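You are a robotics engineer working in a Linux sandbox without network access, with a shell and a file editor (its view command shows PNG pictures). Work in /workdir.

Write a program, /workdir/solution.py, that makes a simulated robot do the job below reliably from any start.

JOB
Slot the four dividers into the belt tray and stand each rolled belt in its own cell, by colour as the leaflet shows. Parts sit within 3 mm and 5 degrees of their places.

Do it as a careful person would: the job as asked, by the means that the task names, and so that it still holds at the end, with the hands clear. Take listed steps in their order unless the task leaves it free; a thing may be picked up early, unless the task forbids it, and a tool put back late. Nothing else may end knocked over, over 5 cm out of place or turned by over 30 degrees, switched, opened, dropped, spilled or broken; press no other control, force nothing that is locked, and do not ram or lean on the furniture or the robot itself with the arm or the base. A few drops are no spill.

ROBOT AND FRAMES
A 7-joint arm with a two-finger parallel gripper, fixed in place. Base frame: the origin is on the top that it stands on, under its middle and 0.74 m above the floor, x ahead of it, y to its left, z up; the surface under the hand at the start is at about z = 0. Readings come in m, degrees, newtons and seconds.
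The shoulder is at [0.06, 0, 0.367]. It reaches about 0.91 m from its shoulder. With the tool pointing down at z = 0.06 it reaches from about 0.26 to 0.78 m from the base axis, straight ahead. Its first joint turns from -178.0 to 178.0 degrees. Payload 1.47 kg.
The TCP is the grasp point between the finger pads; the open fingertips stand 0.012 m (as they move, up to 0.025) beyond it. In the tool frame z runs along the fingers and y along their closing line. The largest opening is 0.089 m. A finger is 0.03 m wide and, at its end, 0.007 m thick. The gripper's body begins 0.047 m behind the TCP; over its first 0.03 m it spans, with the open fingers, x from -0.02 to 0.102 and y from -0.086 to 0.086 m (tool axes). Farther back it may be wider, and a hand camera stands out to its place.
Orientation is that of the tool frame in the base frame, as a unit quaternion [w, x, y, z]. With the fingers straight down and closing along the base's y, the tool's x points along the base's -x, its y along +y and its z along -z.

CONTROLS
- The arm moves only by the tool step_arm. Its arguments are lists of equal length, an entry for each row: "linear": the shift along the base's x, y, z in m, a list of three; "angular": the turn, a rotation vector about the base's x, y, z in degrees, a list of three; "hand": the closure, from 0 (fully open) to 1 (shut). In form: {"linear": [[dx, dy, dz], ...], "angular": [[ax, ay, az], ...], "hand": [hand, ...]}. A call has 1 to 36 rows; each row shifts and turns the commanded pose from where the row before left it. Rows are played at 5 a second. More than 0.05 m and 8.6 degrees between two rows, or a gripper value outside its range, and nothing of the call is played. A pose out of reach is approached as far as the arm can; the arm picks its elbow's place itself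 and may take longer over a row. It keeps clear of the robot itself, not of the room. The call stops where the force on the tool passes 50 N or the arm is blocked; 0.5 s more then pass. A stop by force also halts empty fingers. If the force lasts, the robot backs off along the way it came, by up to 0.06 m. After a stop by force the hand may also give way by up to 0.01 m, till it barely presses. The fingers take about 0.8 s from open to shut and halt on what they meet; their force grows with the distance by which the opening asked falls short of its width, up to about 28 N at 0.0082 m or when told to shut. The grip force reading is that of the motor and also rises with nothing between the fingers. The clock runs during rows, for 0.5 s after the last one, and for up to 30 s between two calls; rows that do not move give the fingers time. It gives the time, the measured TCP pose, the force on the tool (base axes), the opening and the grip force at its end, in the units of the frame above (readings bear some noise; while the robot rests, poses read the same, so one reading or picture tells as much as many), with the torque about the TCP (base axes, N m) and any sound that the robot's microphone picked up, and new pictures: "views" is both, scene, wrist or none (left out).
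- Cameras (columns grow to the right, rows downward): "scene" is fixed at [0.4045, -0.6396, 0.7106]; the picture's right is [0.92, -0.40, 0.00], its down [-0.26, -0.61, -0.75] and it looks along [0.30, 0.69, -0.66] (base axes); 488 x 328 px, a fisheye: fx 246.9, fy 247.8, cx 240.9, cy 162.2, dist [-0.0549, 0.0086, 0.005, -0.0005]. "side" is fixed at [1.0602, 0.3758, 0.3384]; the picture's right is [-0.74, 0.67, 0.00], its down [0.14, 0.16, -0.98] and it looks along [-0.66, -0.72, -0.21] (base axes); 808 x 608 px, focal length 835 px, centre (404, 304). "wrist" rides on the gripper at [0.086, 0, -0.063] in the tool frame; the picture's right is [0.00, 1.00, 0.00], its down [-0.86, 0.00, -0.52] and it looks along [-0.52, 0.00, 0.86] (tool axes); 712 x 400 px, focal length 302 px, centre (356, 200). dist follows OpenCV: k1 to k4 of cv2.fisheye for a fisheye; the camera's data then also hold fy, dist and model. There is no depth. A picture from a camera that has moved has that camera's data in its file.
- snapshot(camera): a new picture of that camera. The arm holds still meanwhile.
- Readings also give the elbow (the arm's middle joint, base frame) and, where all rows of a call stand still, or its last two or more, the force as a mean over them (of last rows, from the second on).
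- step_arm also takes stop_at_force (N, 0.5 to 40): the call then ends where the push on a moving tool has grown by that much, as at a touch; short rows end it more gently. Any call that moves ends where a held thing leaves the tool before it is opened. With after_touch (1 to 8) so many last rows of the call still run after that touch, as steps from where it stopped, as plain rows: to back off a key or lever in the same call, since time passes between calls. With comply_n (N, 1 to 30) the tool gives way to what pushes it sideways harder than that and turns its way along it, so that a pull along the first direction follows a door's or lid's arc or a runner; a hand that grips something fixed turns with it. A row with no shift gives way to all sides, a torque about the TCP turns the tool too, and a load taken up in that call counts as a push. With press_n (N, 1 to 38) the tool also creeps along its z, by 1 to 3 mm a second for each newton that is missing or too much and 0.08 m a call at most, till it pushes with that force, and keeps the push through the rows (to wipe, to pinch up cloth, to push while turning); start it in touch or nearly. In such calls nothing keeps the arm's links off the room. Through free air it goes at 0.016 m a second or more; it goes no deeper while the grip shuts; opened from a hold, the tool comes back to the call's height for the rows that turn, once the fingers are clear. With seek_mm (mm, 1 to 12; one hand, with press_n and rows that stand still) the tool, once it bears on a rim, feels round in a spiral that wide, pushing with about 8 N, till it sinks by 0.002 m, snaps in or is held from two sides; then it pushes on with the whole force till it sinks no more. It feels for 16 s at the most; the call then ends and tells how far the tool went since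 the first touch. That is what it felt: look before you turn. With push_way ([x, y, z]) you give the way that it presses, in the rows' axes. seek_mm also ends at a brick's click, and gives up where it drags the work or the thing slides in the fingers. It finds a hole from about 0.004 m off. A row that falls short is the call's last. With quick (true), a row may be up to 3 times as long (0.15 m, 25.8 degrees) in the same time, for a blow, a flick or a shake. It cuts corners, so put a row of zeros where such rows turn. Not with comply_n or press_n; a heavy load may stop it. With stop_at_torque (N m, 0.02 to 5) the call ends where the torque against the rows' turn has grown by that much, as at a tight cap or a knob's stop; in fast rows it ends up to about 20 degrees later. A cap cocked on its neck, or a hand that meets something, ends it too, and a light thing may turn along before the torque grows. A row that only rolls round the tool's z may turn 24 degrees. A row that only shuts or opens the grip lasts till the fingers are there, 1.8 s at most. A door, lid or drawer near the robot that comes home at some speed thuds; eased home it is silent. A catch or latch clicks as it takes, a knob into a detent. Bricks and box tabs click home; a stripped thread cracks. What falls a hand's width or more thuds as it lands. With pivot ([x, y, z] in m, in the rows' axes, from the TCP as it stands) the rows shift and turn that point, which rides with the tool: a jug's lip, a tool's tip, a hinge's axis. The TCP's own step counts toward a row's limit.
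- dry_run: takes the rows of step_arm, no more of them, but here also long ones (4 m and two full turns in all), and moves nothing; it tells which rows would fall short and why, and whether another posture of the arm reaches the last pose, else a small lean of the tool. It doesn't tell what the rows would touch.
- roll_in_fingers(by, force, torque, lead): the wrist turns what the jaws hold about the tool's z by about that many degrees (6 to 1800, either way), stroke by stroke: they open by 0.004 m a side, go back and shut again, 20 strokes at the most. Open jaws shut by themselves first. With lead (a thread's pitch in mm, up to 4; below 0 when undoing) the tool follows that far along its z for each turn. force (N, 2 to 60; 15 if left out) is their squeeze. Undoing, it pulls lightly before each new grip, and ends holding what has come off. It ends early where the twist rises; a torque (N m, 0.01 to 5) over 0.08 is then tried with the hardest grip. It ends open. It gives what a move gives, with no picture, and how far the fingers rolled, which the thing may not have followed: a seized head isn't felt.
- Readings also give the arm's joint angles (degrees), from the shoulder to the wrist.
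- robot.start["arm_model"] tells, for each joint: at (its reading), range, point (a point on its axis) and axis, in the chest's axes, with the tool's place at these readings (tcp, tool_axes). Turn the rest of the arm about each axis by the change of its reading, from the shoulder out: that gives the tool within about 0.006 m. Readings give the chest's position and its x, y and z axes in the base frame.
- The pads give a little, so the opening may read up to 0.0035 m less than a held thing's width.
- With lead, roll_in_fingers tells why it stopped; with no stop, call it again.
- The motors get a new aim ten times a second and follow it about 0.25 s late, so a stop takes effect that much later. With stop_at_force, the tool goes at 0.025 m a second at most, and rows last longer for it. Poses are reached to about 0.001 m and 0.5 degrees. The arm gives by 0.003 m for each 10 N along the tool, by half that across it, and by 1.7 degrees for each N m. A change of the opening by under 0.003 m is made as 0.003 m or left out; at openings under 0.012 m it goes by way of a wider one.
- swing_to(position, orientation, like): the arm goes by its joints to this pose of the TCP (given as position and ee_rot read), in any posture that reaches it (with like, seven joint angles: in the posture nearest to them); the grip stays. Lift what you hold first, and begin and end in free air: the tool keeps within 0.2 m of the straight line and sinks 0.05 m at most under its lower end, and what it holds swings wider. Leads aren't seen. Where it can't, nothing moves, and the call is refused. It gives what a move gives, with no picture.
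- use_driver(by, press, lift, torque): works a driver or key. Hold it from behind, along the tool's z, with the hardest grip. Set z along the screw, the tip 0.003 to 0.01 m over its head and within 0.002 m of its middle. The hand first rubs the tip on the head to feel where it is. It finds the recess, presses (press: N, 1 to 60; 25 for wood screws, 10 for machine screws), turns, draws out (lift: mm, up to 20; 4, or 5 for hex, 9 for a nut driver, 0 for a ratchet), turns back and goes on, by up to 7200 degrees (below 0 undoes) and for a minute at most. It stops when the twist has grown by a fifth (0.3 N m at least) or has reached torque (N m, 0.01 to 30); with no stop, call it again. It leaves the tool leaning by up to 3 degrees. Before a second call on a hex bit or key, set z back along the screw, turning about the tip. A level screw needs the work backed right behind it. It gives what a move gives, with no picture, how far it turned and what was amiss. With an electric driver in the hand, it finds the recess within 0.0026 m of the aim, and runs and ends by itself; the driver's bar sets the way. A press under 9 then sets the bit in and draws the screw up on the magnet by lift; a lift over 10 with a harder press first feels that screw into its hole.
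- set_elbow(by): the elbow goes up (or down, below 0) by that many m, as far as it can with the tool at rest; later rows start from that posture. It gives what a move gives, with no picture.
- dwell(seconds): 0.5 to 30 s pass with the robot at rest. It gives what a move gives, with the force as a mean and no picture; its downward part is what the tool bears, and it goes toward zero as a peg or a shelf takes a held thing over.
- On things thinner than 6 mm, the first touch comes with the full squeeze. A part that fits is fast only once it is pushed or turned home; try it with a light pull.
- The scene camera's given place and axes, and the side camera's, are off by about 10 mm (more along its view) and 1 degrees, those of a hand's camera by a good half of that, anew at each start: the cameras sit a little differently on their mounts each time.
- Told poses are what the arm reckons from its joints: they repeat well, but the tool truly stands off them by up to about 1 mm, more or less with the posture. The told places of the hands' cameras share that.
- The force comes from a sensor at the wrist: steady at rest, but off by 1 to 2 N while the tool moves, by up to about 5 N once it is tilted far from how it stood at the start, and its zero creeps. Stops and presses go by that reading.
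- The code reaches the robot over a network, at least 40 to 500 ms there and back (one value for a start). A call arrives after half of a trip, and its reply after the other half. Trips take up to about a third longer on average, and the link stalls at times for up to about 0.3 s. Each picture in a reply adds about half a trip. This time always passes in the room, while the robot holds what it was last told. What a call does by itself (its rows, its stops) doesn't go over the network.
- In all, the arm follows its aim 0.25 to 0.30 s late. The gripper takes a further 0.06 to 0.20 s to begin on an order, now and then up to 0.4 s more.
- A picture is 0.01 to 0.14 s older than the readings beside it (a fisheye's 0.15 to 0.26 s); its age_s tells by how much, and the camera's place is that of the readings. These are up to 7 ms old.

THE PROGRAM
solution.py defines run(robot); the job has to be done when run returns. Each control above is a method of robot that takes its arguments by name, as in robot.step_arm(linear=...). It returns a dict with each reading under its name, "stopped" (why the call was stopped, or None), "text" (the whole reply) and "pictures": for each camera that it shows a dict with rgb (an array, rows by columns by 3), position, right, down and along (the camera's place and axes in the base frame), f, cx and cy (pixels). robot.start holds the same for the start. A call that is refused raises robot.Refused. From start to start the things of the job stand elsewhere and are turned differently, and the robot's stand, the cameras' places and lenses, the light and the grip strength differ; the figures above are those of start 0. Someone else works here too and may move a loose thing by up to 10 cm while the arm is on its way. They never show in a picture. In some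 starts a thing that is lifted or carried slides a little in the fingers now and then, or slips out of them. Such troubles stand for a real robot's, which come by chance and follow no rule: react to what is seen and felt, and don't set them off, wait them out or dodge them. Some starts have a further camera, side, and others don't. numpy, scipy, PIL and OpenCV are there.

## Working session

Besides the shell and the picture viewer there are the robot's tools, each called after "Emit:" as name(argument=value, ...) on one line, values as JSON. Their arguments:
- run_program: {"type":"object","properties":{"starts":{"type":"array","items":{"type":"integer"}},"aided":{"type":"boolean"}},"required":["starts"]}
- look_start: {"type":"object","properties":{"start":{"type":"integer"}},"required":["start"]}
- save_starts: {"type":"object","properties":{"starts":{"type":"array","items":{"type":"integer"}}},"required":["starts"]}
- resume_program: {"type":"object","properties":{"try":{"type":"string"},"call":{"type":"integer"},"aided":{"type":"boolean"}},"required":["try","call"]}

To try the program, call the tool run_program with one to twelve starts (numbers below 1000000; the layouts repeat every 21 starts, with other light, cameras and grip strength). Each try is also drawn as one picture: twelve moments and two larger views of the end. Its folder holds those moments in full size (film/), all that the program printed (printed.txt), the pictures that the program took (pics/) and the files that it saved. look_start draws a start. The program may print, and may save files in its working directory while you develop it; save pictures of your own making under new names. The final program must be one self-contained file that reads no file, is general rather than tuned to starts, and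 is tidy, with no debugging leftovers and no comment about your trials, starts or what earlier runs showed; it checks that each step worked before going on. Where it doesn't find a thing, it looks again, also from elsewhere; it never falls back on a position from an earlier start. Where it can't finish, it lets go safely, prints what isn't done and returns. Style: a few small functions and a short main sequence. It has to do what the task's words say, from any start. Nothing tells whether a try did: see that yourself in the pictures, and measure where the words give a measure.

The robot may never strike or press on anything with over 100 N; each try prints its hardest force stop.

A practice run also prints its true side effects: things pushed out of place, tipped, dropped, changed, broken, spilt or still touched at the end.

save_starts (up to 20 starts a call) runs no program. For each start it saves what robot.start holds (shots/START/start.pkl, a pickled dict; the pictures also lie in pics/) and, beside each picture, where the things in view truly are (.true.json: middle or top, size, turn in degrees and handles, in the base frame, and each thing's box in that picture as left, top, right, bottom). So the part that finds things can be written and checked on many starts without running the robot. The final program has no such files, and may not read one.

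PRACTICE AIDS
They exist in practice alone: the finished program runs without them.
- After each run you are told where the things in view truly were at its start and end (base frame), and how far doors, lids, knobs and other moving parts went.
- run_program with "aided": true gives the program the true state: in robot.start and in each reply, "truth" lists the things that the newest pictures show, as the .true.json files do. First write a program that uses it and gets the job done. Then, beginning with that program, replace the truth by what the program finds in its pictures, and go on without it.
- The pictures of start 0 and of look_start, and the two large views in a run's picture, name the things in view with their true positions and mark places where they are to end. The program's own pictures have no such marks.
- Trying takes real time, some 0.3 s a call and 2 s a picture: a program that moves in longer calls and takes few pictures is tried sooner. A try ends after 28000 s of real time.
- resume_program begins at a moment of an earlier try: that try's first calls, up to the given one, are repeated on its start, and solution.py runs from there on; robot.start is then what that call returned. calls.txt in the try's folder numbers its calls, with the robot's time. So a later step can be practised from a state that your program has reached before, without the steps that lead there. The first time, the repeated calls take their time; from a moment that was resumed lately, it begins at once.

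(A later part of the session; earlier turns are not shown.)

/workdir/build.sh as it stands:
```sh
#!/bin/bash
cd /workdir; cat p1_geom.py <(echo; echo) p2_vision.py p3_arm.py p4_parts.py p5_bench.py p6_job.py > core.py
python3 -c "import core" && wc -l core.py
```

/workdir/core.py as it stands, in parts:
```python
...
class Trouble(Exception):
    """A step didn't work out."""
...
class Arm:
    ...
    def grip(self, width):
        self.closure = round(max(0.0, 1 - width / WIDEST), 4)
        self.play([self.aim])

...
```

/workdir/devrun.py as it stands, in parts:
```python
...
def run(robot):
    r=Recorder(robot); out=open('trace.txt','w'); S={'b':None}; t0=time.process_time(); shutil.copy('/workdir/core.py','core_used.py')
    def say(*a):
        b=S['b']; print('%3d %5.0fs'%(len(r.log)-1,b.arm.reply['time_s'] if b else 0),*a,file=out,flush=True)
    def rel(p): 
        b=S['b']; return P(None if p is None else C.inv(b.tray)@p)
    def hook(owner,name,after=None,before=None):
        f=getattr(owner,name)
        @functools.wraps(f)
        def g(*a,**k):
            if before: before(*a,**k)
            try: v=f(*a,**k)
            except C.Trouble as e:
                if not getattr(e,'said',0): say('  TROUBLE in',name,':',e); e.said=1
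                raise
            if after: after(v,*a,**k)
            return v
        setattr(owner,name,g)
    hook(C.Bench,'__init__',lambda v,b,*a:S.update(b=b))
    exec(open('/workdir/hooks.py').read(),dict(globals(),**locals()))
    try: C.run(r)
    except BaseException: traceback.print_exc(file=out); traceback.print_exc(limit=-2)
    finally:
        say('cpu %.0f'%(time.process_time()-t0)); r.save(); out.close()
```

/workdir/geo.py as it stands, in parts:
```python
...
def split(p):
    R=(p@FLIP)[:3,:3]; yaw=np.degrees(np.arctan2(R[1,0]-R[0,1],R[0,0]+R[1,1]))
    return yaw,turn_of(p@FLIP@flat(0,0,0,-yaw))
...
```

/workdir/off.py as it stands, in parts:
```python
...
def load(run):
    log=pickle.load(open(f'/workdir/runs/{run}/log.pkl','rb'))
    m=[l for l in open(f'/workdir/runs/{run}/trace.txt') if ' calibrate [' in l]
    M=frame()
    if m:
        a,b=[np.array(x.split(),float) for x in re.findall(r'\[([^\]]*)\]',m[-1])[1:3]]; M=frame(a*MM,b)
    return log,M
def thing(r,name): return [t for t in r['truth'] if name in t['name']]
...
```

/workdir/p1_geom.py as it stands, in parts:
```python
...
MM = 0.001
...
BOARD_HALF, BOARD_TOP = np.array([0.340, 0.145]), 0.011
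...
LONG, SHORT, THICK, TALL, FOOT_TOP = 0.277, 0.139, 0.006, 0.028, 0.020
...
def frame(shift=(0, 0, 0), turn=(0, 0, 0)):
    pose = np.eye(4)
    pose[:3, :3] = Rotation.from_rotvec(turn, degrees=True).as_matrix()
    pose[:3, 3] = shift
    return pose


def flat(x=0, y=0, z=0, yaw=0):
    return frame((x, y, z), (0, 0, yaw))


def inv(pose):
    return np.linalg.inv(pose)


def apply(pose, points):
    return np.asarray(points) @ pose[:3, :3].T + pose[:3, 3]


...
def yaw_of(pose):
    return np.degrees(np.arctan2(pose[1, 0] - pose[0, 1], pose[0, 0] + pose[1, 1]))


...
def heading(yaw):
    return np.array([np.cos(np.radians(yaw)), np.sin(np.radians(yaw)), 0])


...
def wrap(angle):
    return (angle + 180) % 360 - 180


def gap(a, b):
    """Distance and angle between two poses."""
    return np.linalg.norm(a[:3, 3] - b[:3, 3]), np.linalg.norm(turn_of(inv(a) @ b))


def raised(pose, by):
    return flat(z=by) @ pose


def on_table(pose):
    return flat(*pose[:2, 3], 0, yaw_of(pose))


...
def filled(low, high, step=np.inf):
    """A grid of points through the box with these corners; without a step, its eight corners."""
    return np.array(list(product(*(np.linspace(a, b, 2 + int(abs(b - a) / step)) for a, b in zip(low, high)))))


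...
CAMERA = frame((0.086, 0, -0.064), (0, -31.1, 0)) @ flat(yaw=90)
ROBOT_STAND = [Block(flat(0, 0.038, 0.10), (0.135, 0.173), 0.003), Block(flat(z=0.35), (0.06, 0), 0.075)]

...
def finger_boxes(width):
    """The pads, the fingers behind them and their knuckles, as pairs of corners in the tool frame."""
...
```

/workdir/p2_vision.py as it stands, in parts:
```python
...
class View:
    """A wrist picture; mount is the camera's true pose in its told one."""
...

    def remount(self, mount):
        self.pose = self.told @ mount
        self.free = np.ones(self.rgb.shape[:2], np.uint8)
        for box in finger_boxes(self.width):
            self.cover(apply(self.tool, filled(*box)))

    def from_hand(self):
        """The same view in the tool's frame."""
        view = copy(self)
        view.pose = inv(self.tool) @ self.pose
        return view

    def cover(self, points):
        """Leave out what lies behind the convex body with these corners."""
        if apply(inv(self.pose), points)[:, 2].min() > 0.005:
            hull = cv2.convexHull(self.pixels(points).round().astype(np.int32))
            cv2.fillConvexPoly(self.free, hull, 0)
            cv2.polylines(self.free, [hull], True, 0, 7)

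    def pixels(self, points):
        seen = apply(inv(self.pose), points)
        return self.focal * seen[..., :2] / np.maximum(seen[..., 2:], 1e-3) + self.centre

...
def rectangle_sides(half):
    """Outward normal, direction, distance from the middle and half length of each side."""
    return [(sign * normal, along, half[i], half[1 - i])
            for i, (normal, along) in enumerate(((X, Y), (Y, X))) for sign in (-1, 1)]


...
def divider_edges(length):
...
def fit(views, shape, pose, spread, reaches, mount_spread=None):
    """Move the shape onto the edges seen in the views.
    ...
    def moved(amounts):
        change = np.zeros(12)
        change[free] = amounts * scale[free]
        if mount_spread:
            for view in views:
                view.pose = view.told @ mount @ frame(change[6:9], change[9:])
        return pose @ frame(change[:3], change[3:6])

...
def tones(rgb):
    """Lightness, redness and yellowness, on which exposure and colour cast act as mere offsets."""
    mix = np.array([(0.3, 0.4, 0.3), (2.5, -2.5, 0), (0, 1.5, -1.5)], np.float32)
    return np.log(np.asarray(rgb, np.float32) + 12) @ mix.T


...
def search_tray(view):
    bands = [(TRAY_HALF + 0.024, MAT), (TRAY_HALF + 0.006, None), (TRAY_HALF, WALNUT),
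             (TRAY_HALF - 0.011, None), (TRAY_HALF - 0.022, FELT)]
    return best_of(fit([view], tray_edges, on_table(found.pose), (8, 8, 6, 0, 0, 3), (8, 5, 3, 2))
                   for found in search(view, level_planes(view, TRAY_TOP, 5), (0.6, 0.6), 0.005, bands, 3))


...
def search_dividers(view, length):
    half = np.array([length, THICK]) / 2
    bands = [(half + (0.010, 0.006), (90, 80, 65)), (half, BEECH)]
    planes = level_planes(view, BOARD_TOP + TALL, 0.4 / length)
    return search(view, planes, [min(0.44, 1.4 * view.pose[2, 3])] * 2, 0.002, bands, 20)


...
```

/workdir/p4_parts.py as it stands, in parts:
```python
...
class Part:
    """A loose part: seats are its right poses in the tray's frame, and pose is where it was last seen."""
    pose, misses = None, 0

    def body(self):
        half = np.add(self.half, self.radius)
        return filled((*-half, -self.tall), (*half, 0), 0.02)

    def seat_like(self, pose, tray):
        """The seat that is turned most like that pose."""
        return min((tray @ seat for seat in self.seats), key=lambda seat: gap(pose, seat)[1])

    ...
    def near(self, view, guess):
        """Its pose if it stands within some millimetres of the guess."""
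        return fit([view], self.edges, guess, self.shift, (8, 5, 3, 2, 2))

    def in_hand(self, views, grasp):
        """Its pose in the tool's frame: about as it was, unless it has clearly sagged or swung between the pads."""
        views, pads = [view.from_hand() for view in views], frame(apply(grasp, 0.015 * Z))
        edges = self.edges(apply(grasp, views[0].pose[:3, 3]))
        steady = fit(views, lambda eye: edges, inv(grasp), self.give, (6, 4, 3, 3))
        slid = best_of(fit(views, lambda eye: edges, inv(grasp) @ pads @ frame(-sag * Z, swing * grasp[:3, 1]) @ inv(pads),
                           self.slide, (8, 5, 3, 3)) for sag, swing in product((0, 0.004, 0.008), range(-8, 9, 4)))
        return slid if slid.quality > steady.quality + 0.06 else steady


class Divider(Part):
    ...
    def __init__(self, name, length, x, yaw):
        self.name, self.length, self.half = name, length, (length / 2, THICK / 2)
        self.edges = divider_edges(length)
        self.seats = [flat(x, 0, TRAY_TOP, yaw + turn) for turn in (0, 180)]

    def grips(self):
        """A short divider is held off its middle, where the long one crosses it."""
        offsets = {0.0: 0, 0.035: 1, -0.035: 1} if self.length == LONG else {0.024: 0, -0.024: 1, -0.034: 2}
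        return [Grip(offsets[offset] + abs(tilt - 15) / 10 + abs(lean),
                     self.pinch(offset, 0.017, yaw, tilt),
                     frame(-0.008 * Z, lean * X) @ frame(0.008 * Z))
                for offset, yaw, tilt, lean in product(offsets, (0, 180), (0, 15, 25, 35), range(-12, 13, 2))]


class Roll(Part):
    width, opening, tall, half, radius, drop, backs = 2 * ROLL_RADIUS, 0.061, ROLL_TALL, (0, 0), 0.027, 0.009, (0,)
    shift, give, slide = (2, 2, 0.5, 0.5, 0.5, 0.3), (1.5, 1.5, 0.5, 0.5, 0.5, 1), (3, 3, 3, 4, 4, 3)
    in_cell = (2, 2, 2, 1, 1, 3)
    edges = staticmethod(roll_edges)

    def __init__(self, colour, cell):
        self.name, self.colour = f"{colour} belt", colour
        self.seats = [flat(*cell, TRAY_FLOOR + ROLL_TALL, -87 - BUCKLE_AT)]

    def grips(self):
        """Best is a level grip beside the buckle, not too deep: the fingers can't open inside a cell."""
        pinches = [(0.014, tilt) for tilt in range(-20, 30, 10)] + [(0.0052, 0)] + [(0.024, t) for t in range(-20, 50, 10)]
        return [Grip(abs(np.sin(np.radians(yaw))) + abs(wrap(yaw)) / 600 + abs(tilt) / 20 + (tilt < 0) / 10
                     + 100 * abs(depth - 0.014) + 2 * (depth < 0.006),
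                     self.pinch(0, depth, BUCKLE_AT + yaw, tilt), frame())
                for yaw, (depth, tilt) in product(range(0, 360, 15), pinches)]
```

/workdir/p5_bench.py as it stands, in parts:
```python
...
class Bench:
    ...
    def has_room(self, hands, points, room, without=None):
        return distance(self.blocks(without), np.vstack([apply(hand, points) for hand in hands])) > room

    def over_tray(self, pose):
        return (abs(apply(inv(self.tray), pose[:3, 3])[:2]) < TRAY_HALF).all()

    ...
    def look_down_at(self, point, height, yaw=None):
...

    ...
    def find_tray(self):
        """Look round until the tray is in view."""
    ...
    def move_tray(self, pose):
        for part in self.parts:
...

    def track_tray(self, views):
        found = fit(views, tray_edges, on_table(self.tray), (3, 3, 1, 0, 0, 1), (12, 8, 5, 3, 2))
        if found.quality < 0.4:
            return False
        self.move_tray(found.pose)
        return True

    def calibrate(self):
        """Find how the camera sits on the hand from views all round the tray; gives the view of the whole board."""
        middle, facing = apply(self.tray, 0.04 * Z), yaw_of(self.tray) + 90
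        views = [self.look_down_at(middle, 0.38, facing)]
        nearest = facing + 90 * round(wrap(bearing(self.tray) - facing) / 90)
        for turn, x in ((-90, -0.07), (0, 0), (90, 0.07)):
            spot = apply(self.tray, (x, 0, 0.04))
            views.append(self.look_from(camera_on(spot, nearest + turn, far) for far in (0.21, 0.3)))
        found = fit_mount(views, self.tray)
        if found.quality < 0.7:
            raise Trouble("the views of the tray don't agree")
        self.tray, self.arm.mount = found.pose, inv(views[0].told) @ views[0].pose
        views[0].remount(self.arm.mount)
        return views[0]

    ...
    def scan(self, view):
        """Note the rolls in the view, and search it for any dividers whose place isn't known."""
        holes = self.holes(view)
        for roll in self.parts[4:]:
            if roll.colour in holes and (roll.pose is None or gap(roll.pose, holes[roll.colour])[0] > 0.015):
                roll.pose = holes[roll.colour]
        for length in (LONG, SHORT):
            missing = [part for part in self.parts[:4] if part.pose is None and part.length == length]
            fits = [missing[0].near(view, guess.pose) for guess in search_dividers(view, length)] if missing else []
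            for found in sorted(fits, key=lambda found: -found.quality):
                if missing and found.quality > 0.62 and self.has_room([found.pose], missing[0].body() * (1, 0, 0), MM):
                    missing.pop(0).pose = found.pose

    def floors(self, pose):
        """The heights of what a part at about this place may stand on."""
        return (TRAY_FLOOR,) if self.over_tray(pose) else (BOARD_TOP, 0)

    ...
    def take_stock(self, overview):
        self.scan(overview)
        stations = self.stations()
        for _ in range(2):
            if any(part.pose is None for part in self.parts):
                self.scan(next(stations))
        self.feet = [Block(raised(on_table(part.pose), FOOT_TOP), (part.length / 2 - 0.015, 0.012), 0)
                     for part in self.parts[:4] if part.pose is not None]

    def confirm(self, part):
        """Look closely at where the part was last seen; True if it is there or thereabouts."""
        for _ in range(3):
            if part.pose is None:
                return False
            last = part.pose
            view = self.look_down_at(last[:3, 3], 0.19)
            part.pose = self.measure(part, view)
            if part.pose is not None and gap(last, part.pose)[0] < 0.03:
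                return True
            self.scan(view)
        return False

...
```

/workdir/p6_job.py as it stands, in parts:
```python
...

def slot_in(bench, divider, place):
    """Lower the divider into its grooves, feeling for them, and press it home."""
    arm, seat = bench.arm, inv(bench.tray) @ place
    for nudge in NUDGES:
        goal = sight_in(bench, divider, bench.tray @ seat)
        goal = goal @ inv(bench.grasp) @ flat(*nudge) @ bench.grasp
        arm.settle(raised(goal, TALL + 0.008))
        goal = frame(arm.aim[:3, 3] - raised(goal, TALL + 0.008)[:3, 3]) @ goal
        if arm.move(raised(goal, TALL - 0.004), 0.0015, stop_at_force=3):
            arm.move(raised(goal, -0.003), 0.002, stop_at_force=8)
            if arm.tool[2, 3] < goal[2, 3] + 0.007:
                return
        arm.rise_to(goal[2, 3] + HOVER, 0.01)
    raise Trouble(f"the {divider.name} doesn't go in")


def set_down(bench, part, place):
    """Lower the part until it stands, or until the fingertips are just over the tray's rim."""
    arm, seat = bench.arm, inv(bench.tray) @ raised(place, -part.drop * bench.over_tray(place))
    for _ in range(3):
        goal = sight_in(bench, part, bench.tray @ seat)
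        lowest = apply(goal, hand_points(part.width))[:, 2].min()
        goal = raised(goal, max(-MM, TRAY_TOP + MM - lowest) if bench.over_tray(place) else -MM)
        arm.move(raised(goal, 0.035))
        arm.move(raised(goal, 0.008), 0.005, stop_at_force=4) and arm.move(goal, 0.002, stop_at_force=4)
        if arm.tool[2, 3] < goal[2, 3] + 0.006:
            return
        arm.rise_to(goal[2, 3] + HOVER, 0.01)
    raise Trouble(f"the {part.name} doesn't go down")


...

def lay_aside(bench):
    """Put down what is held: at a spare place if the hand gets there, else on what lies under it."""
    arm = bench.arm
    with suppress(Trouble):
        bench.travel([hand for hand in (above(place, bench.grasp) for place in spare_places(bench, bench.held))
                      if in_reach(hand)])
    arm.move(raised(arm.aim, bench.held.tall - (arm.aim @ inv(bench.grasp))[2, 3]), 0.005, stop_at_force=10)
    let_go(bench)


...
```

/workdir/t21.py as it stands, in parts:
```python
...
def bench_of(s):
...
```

View /workdir/v/a.png

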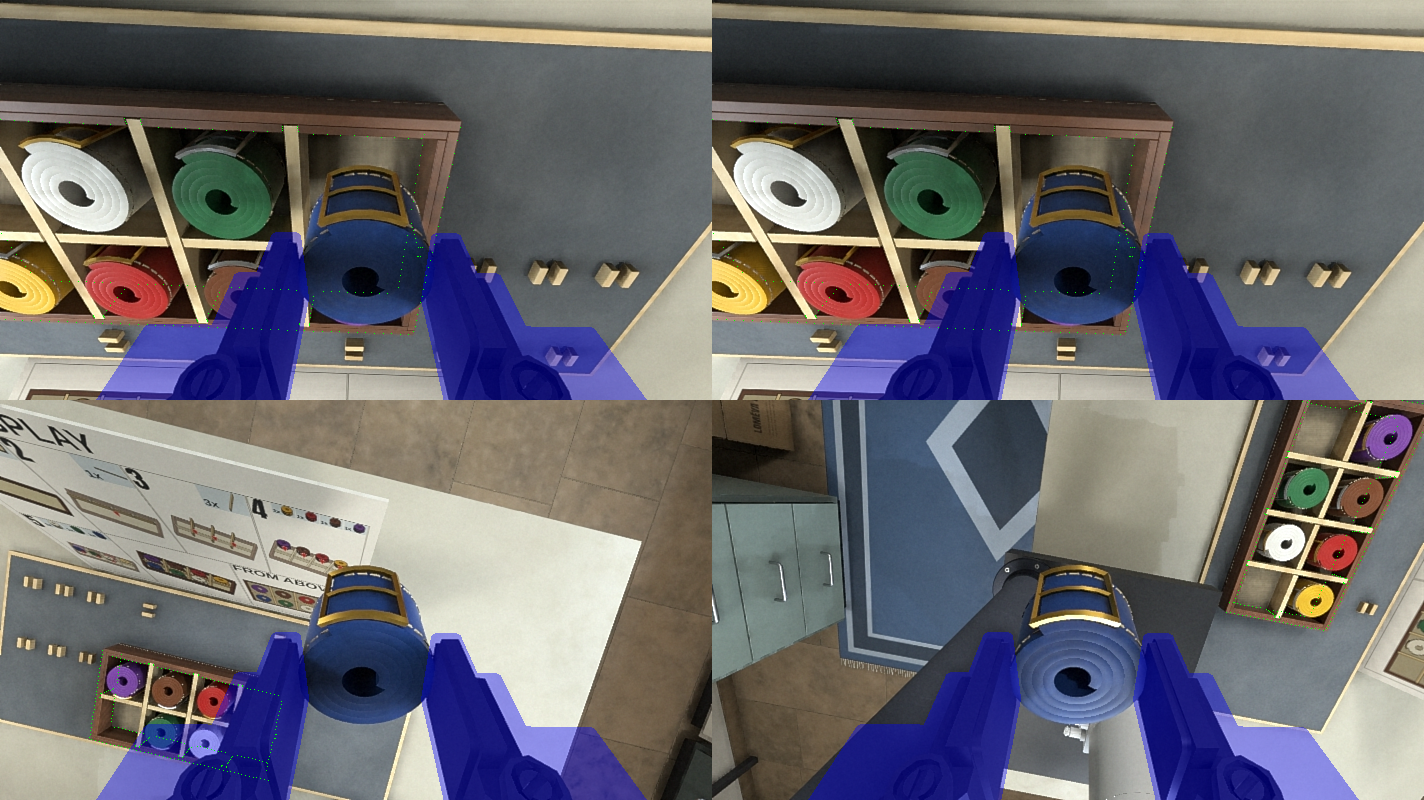

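```bash
cd /workdir && cat > ed.py <<'EOF'
def sub(f,a,b):
    s=open(f).read(); assert s.count(a)==1,(f,a,s.count(a)); open(f,'w').write(s.replace(a,b))
def between(f,a,b,new):
    s=open(f).read(); assert s.count(a)==1,(f,a,s.count(a)); i=s.index(a); j=s.index(b,i+1) if b else len(s); open(f,'w').write(s[:i]+new+s[j:])
EOF
python3 - <<'EOF'
from ed import *
sub('p1_geom.py','(0.06, 0), 0.075)','(0.06, 0), 0.088)')
sub('p4_parts.py','steady.quality + 0.06','steady.quality + self.doubt')
sub('p4_parts.py','    pose, misses = None, 0\n','    pose, misses, doubt, release_turn = None, 0, 0.06, 0\n')
sub('p4_parts.py','''        self.edges = divider_edges(length)
''','''        self.edges, self.doubt = divider_edges(length), 0.06 if length == LONG else 0.16
''')
sub('p4_parts.py','''    def grips(self):
        """A short''','''    def has_ends(self, view, pose):
        """Whether the strip of wood at this pose stops where the divider would."""
        xs = np.outer((-1, 1), self.length / 2 + np.array([-0.008, 0.008]))
        colours, _ = view.colours(view.pixels(apply(pose, xs[..., None] * X)))
        return (np.linalg.norm(np.diff(tones(colours), axis=1), axis=2) > 0.15).all()

    def grips(self):
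        """A short''')
sub('p4_parts.py','    in_cell = (2, 2, 2, 1, 1, 3)\n','    in_cell, release_turn = (2, 2, 2, 1, 1, 3), 2\n')
sub('p5_bench.py','''                if missing and found.quality > 0.62 and self.has_room([found.pose], missing[0].body() * (1, 0, 0), MM):
''','''                if (missing and found.quality > 0.62 and missing[0].has_ends(view, found.pose)
                        and self.has_room([found.pose], missing[0].body() * (1, 0, 0), MM)):
''')
between('p5_bench.py','    def track_tray','    def calibrate','''    def track_tray(self, views):
        """Follow a small shift of the tray; a dim view will do to confirm that it stands where it stood."""
        views = [view.without(apply(part.pose, part.body()) for part in self.parts[4:] if part.pose is not None)
                 for view in views]
        found = fit(views, tray_edges, on_table(self.tray), (3, 3, 1, 0, 0, 1), (12, 8, 5, 3, 2))
        if found.quality > 0.45:
            self.move_tray(found.pose)
        return found.quality > (0.25 if gap(found.pose, self.tray)[0] < 0.002 else 0.45)

    def check_tray(self):
        if not self.track_tray([self.look_down_at(self.tray[:3, 3], 0.3)]):
            self.find_tray()

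''')
between('p2_vision.py','    def remount','    def pixels','''    def remount(self, mount):
        self.pose, self.free = self.told @ mount, np.ones(self.rgb.shape[:2], np.uint8)
        self.free = self.without(apply(self.tool, filled(*box)) for box in finger_boxes(self.width)).free

    def from_hand(self):
        """The same view in the tool's frame."""
        view = copy(self)
        view.pose = inv(self.tool) @ self.pose
        return view

    def without(self, bodies):
        """The same view without what lies behind these convex bodies, each given by points."""
        view = copy(self)
        view.free = self.free.copy()
        for points in bodies:
            if apply(inv(self.pose), points)[:, 2].min() > 0.005:
                hull = cv2.convexHull(self.pixels(points).round().astype(np.int32))
                cv2.fillConvexPoly(view.free, hull, 0)
                cv2.polylines(view.free, [hull], True, 0, 7)
        return view

''')
between('p4_parts.py','    def body','    def seat_like','''    def body(self):
        """Points all over the part."""
        rim = [self.radius * heading(angle) for angle in range(0, 360, 30 if self.radius else 360)]
        return np.vstack([filled((*-np.array(self.half), -self.tall), (*self.half, 0), 0.02) + way for way in rim])

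''')
between('p6_job.py','        for view in views:\n            view.cover','def slot_in','''        if bench.track_tray([view.without([apply(view.tool @ found.pose, part.body())]) for view in views]):
            return bench.tray @ seat @ bench.grasp
    raise Trouble(f"the {part.name} and the tray aren't to be seen together")


''')
sub('p6_job.py','''    for _ in range(3):
        views = []''','''    for _ in range(2):
        views = []''')
sub('p6_job.py','''            lay_aside(bench)
        raise
''','''            lay_aside(bench)
            bench.check_tray()
        raise
''')
sub('p6_job.py','''raised(place, -part.drop * bench.over_tray(place))
''','''place @ flat(z=-part.drop * bench.over_tray(place), yaw=-part.release_turn)
''')
EOF
./build.sh; for s in 012_start8 012_start9 012_start11 012_start12 013_start{7,13,16,17,18}; do python3 t21.py $s 2>&1 | tail -2 | head -1| cut -c1-260; done
cat > t24.py <<'EOF'
from off import *
# has_ends on all scan candidates of the overview pictures; search_tray on full trays
for run in sys.argv[1:]:
    log,M=load(run); pics=[r for n,k,r in log[1:] if r.get('pictures')]
    v=View(pics[1],M); out=[]
    for L in (LONG,SHORT):
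        d=Divider('d',L,0,0)
        for g in search_dividers(v,L):
            f=d.near(v,g.pose)
            if f.quality>0.6:
                xs = np.outer((-1, 1), L / 2 + np.array([-0.008, 0.008])); c,_=v.colours(v.pixels(apply(f.pose, xs[..., None] * X)))
                e=np.linalg.norm(np.diff(tones(c), axis=1), axis=2).min()
                true=min([np.linalg.norm(t['centre'][:2]-f.pose[:2,3]) for t in thing(pics[1],'long' if L==LONG else 'short')],default=1)<0.004
                out.append((true,round(f.quality,2),round(float(e),2)))
    print(run,'true',sorted({o[1:] for o in out if o[0]},key=lambda o:o[1])[:3],'false',sorted({o[1:] for o in out if not o[0]},key=lambda o:-o[1])[:4],'full tray q',[round(search_tray(View(r,M)).quality,2) for r in pics[-2:]])
EOF
python3 t24.py 013_start{9,7,13,14,18} 012_start{9,11,12}
```

```text
1201 core.py
012_start8 | lon 0.0/6 sp10 | lef 0.0/5 sp14 | mid 0.0/4 sp14 | rig 6.0/1 sp14 | pur 0.0/8 sp16 | bro 0.0/8 sp16 | red 0.5/8 sp20 | yel 0.5/8 sp24 | whi 0.0/8 sp24 | gre 1.1/8 sp24 | blu 0.0/8 sp28
012_start9 | lon 0.0/6 sp12 | lef 0.0/6 sp14 | mid 0.0/5 sp14 | rig 1.0/4 sp14 | pur 0.0/8 sp20 | bro 0.0/8 sp20 | red 0.0/8 sp24 | yel 0.5/8 sp28 | whi 0.0/8 sp28 | gre 1.1/8 sp28 | blu 0.0/8 sp32
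012_start11 | lon 0.0/6 sp12 | lef 0.0/5 sp14 | mid 0.0/5 sp14 | rig 1.0/4 sp14 | pur 0.0/8 sp20 | bro 0.0/8 sp20 | red 0.0/8 sp24 | yel 0.3/8 sp28 | whi 0.5/8 sp28 | gre 0.3/8 sp28 | blu 0.0/8 sp32
012_start12 | lon 0.0/6 sp12 | lef 0.0/5 sp14 | mid 0.0/5 sp14 | rig 1.0/4 sp14 | pur 0.0/8 sp20 | bro 0.0/8 sp20 | red 0.0/8 sp24 | yel 0.3/8 sp28 | whi 0.0/8 sp28 | gre 0.0/8 sp28 | blu 0.0/8 sp32
013_start7 | lon 0.0/6 sp8 | lef 0.0/6 sp10 | mid 0.0/6 sp10 | rig 0.0/5 sp10 | pur 0.0/8 sp16 | bro 0.0/8 sp16 | red 0.0/8 sp20 | yel 1.4/6 sp24 | whi 0.0/8 sp24 | gre 0.5/8 sp24 | blu 0.0/8 sp24
013_start13 | lon 0.0/6 sp10 | lef 0.0/5 sp12 | mid 0.0/4 sp12 | rig 6.0/1 sp12 | pur 0.0/8 sp20 | bro 0.6/8 sp20 | red 0.3/8 sp24 | yel 0.5/8 sp28 | whi 0.0/8 sp28 | gre 1.0/8 sp28 | blu 0.0/8 sp28
013_start16 | lon 0.0/6 sp10 | lef 0.0/5 sp12 | mid 0.0/4 sp12 | rig 6.0/1 sp12 | pur 0.0/8 sp16 | bro 0.5/8 sp16 | red 0.0/8 sp20 | yel 0.5/8 sp24 | whi 0.0/8 sp24 | gre 0.6/8 sp24 | blu 0.0/8 sp28
013_start17 | lon 0.0/6 sp10 | lef 0.0/6 sp10 | mid 0.0/5 sp10 | rig 0.0/4 sp10 | pur 0.0/8 sp16 | bro 0.3/8 sp16 | red 0.0/8 sp20 | yel 1.0/8 sp20 | whi 0.5/8 sp20 | gre 0.0/8 sp24 | blu 0.0/8 sp28
013_start18 | lon 0.0/6 sp12 | lef 0.0/5 sp14 | mid 0.0/5 sp14 | rig 1.0/4 sp14 | pur 0.0/8 sp20 | bro 0.0/8 sp20 | red 0.0/8 sp24 | yel 0.3/8 sp28 | whi 0.3/8 sp28 | gre 0.0/8 sp28 | blu 0.0/8 sp32
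013_start9 true [(0.77, 0.16), (0.76, 0.2), (0.84, 0.4)] false [(0.77, 0.32), (0.81, 0.31), (0.8, 0.2), (0.6, 0.14)] full tray q [0.66, 0.64]
013_start7 true [(0.94, 0.19), (0.94, 0.22), (0.94, 0.51)] false [(0.87, 0.42), (0.85, 0.32), (0.63, 0.31), (0.83, 0.25)] full tray q [0.22, 0.29]
013_start13 true [(0.92, 0.26), (0.92, 0.29), (0.92, 0.47)] false [(0.85, 0.31), (0.84, 0.16), (0.66, 0.15), (0.85, 0.15)] full tray q [0.11, 0.1]
013_start14 true [(0.89, 0.24), (0.88, 0.29), (0.87, 0.48)] false [(0.79, 0.34), (0.77, 0.26), (0.79, 0.19), (0.84, 0.18)] full tray q [0.13, 0.29]
013_start18 true [(0.92, 0.15), (0.91, 0.18), (0.9, 0.26)] false [(0.77, 0.15), (0.73, 0.14), (0.62, 0.12), (0.78, 0.12)] full tray q [0.14, 0.22]
012_start9 true [(0.76, 0.17), (0.72, 0.18), (0.83, 0.29)] false [(0.84, 0.32), (0.81, 0.29), (0.61, 0.13), (0.73, 0.11)] full tray q [0.29, 0.21]
012_start11 true [(0.96, 0.22), (0.94, 0.24), (0.93, 0.46)] false [(0.88, 0.51), (0.88, 0.23), (0.82, 0.23), (0.7, 0.13)] full tray q [0.27, 0.32]
012_start12 true [(0.92, 0.25), (0.92, 0.26), (0.92, 0.38)] false [(0.87, 0.36), (0.83, 0.2), (0.77, 0.18), (0.82, 0.07)] full tray q [0.26, 0.27]
```

```bash
cd /workdir && cat > rec.py <<'EOF'
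import pickle, time, os, json, numpy as np
class Budget(BaseException): pass
class Recorder:
    """Wraps the robot and keeps every call and reply. drop_at: path length after which the held thing is let fall."""
    def __init__(s, robot, most=1300):
        s._r=robot; s.start=robot.start; s.Refused=robot.Refused; s.log=[('start',{},robot.start)]; s.most=most; s.t0=time.time()
        s.drop_at=None; s.width=0; s.shut=False
    def raw(s,name,**k):
        if len(s.log)>s.most or time.time()-s.t0>2400: raise Budget()
        r=getattr(s._r,name)(**k); s.log.append((name,k,r)); s.width=r.get('gripper_width',s.width)
        if name=='step_arm': s.shut=k['hand'][-1]==1
        return r
    def __getattr__(s,name):
        def call(**k):
            if name=='step_arm' and s.drop_at is not None and s.shut and s.width>0.003 and k['hand'][0]==1:
                run=np.cumsum(np.linalg.norm(k['linear'],axis=1))
                if run[-1]>s.drop_at:
                    n=int(np.argmax(run>s.drop_at)); s.drop_at=None; o=round(1-(s.width+0.02)/0.0888,3)
                    lin=(k['linear']+[[0,0,0]]*3)[:n+3]; ang=(k['angular']+[[0,0,0]]*3)[:n+3]
                    s.raw(name,linear=lin[-36:],angular=ang[-36:],hand=([1]*n+[o]*3)[-36:],views='none')
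                    r=dict(s.raw(name,linear=[[0,0,0]],angular=[[0,0,0]],hand=[1],views='none')); r['stopped']='stopped in row 1: the held thing left the tool (dev)'
                    return r
                s.drop_at-=run[-1]
            return s.raw(name,**k)
        return call
    def save(s): pickle.dump(s.log,open('log.pkl','wb'))
EOF
cat > exp_drop.py <<'EOF'
# dev hook: let parts fall on their way, photograph them, go on without them
import os
start=int(os.getcwd().split('start')[-1]); rng=np.random.default_rng(start)
kind=C.Divider if start<110 else C.Roll
gone=set(); home0=C.is_home; put0=C.put_home
C.is_home=lambda b,p,*a: p in gone or home0(b,p,*a)
def put(b,p):
    if isinstance(p,kind) and not hasattr(p,'tried') and (kind is C.Divider or rng.random()<0.8):
        total=np.linalg.norm((p.pose-b.tray@p.seats[0])[:2,3])+0.1
        r.drop_at=rng.uniform(0.02,total); say('  will drop after',round(r.drop_at,3),'of',round(total,3))
    p.tried=1
    try: put0(b,p)
    except C.Trouble as e:
        if 'slipped' not in str(e): raise
        gone.add(p); tool=b.arm.tool; b.arm.grip(0.061); spot=tool[:3,3]*(1,1,0)+0.02*C.Z
        v=b.look_down_at(spot,0.3); key='long' if 'long' in p.name else 'short' if 'short' in p.name else p.colour
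        ts=[t for t in b.arm.reply['truth'] if key in t['name']]
        if not ts: say('  DROPPED',p.name,'not in view'); return
        t=min(ts,key=lambda t:np.linalg.norm(t['centre'][:2]-spot[:2])+0.1*(t['tilt']<1 and key=='short'))
        say('  DROPPED',p.name,'from',rel(tool@C.FLIP),'to',(C.apply(C.inv(b.tray),t['centre'])*1000).round(),'yaw',C.wrap(t['yaw']-C.yaw_of(b.tray)).round(),'tilt',t['tilt'],t.get('foot_top_z'))
        y=C.yaw_of(b.arm.aim@C.FLIP)
        for turn in (0,90): b.look_down_at(np.array(t['centre']),0.19,y+turn); b.arm.reply['tag']=(p.name,t)
    finally: r.drop_at=None
C.put_home=put
C.inspect=lambda b,parts:None
if kind is C.Divider:
    fill0=C.fill; C.fill=lambda b,parts: fill0(b,parts[:4])
EOF
python3 - <<'EOF'
from ed import *
sub('devrun.py',"    try: C.run(r)\n","    extra=open('/workdir/extra.txt').read().split()\n    for f in extra: exec(open('/workdir/'+f).read(),dict(globals(),**locals()))\n    try: C.run(r)\n")
between('p4_parts.py','    def has_ends','    def grips','')
between('p5_bench.py','        for length in (LONG, SHORT):','    def floors','''        view = view.without(apply(self.board, filled(n * (d - 0.005) - t * h + Z * BOARD_TOP, n * d + t * h))
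                            for n, t, d, h in rectangle_sides(BOARD_HALF))
        for length in (LONG, SHORT):
            missing = [part for part in self.parts[:4] if part.pose is None and part.length == length]
            fits = [missing[0].near(view, guess.pose) for guess in search_dividers(view, length)] if missing else []
            for found in sorted(fits, key=lambda found: -found.quality):
                if missing and found.quality > 0.62 and self.has_room([found.pose], missing[0].body() * (1, 0, 0), MM):
                    missing.pop(0).pose = found.pose

''')
EOF
echo exp_drop.py > extra.txt; ./build.sh; cat > t24.py <<'EOF'
from off import *
from t21 import bench_of
for run in sys.argv[1:]:
    log,M=load(run); pics=[r for n,k,r in log[1:] if r.get('pictures')]
    b=bench_of(run); b.feet=[]; b.white=np.ones(3)*200; true=[p.pose for p in b.parts[:4]]
    for p in b.parts: p.pose=None
    b.scan(View(pics[1],M)); print(run,[None if p.pose is None else round(1000*min(gap(p.pose,t)[0] for t in true),1) for p in b.parts[:4]])
EOF
python3 t24.py 013_start{9,7,13,14,18} 012_start{9,11,12}
```

```text
1196 core.py
013_start9 [np.float64(1.1), np.float64(0.6), np.float64(1.2), np.float64(0.7)]
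013_start7 [np.float64(1.3), np.float64(1.1), np.float64(1.1), np.float64(1.2)]
013_start13 [np.float64(0.7), np.float64(0.8), np.float64(0.8), np.float64(0.9)]
013_start14 [np.float64(0.8), np.float64(0.4), np.float64(0.4), np.float64(0.5)]
013_start18 [np.float64(1.3), np.float64(1.1), np.float64(1.2), np.float64(0.9)]
012_start9 [np.float64(1.0), np.float64(0.6), np.float64(0.6), np.float64(1.3)]
012_start11 [np.float64(0.3), np.float64(0.4), np.float64(0.3), np.float64(0.5)]
012_start12 [np.float64(0.9), np.float64(1.5), np.float64(1.4), np.float64(1.3)]
```

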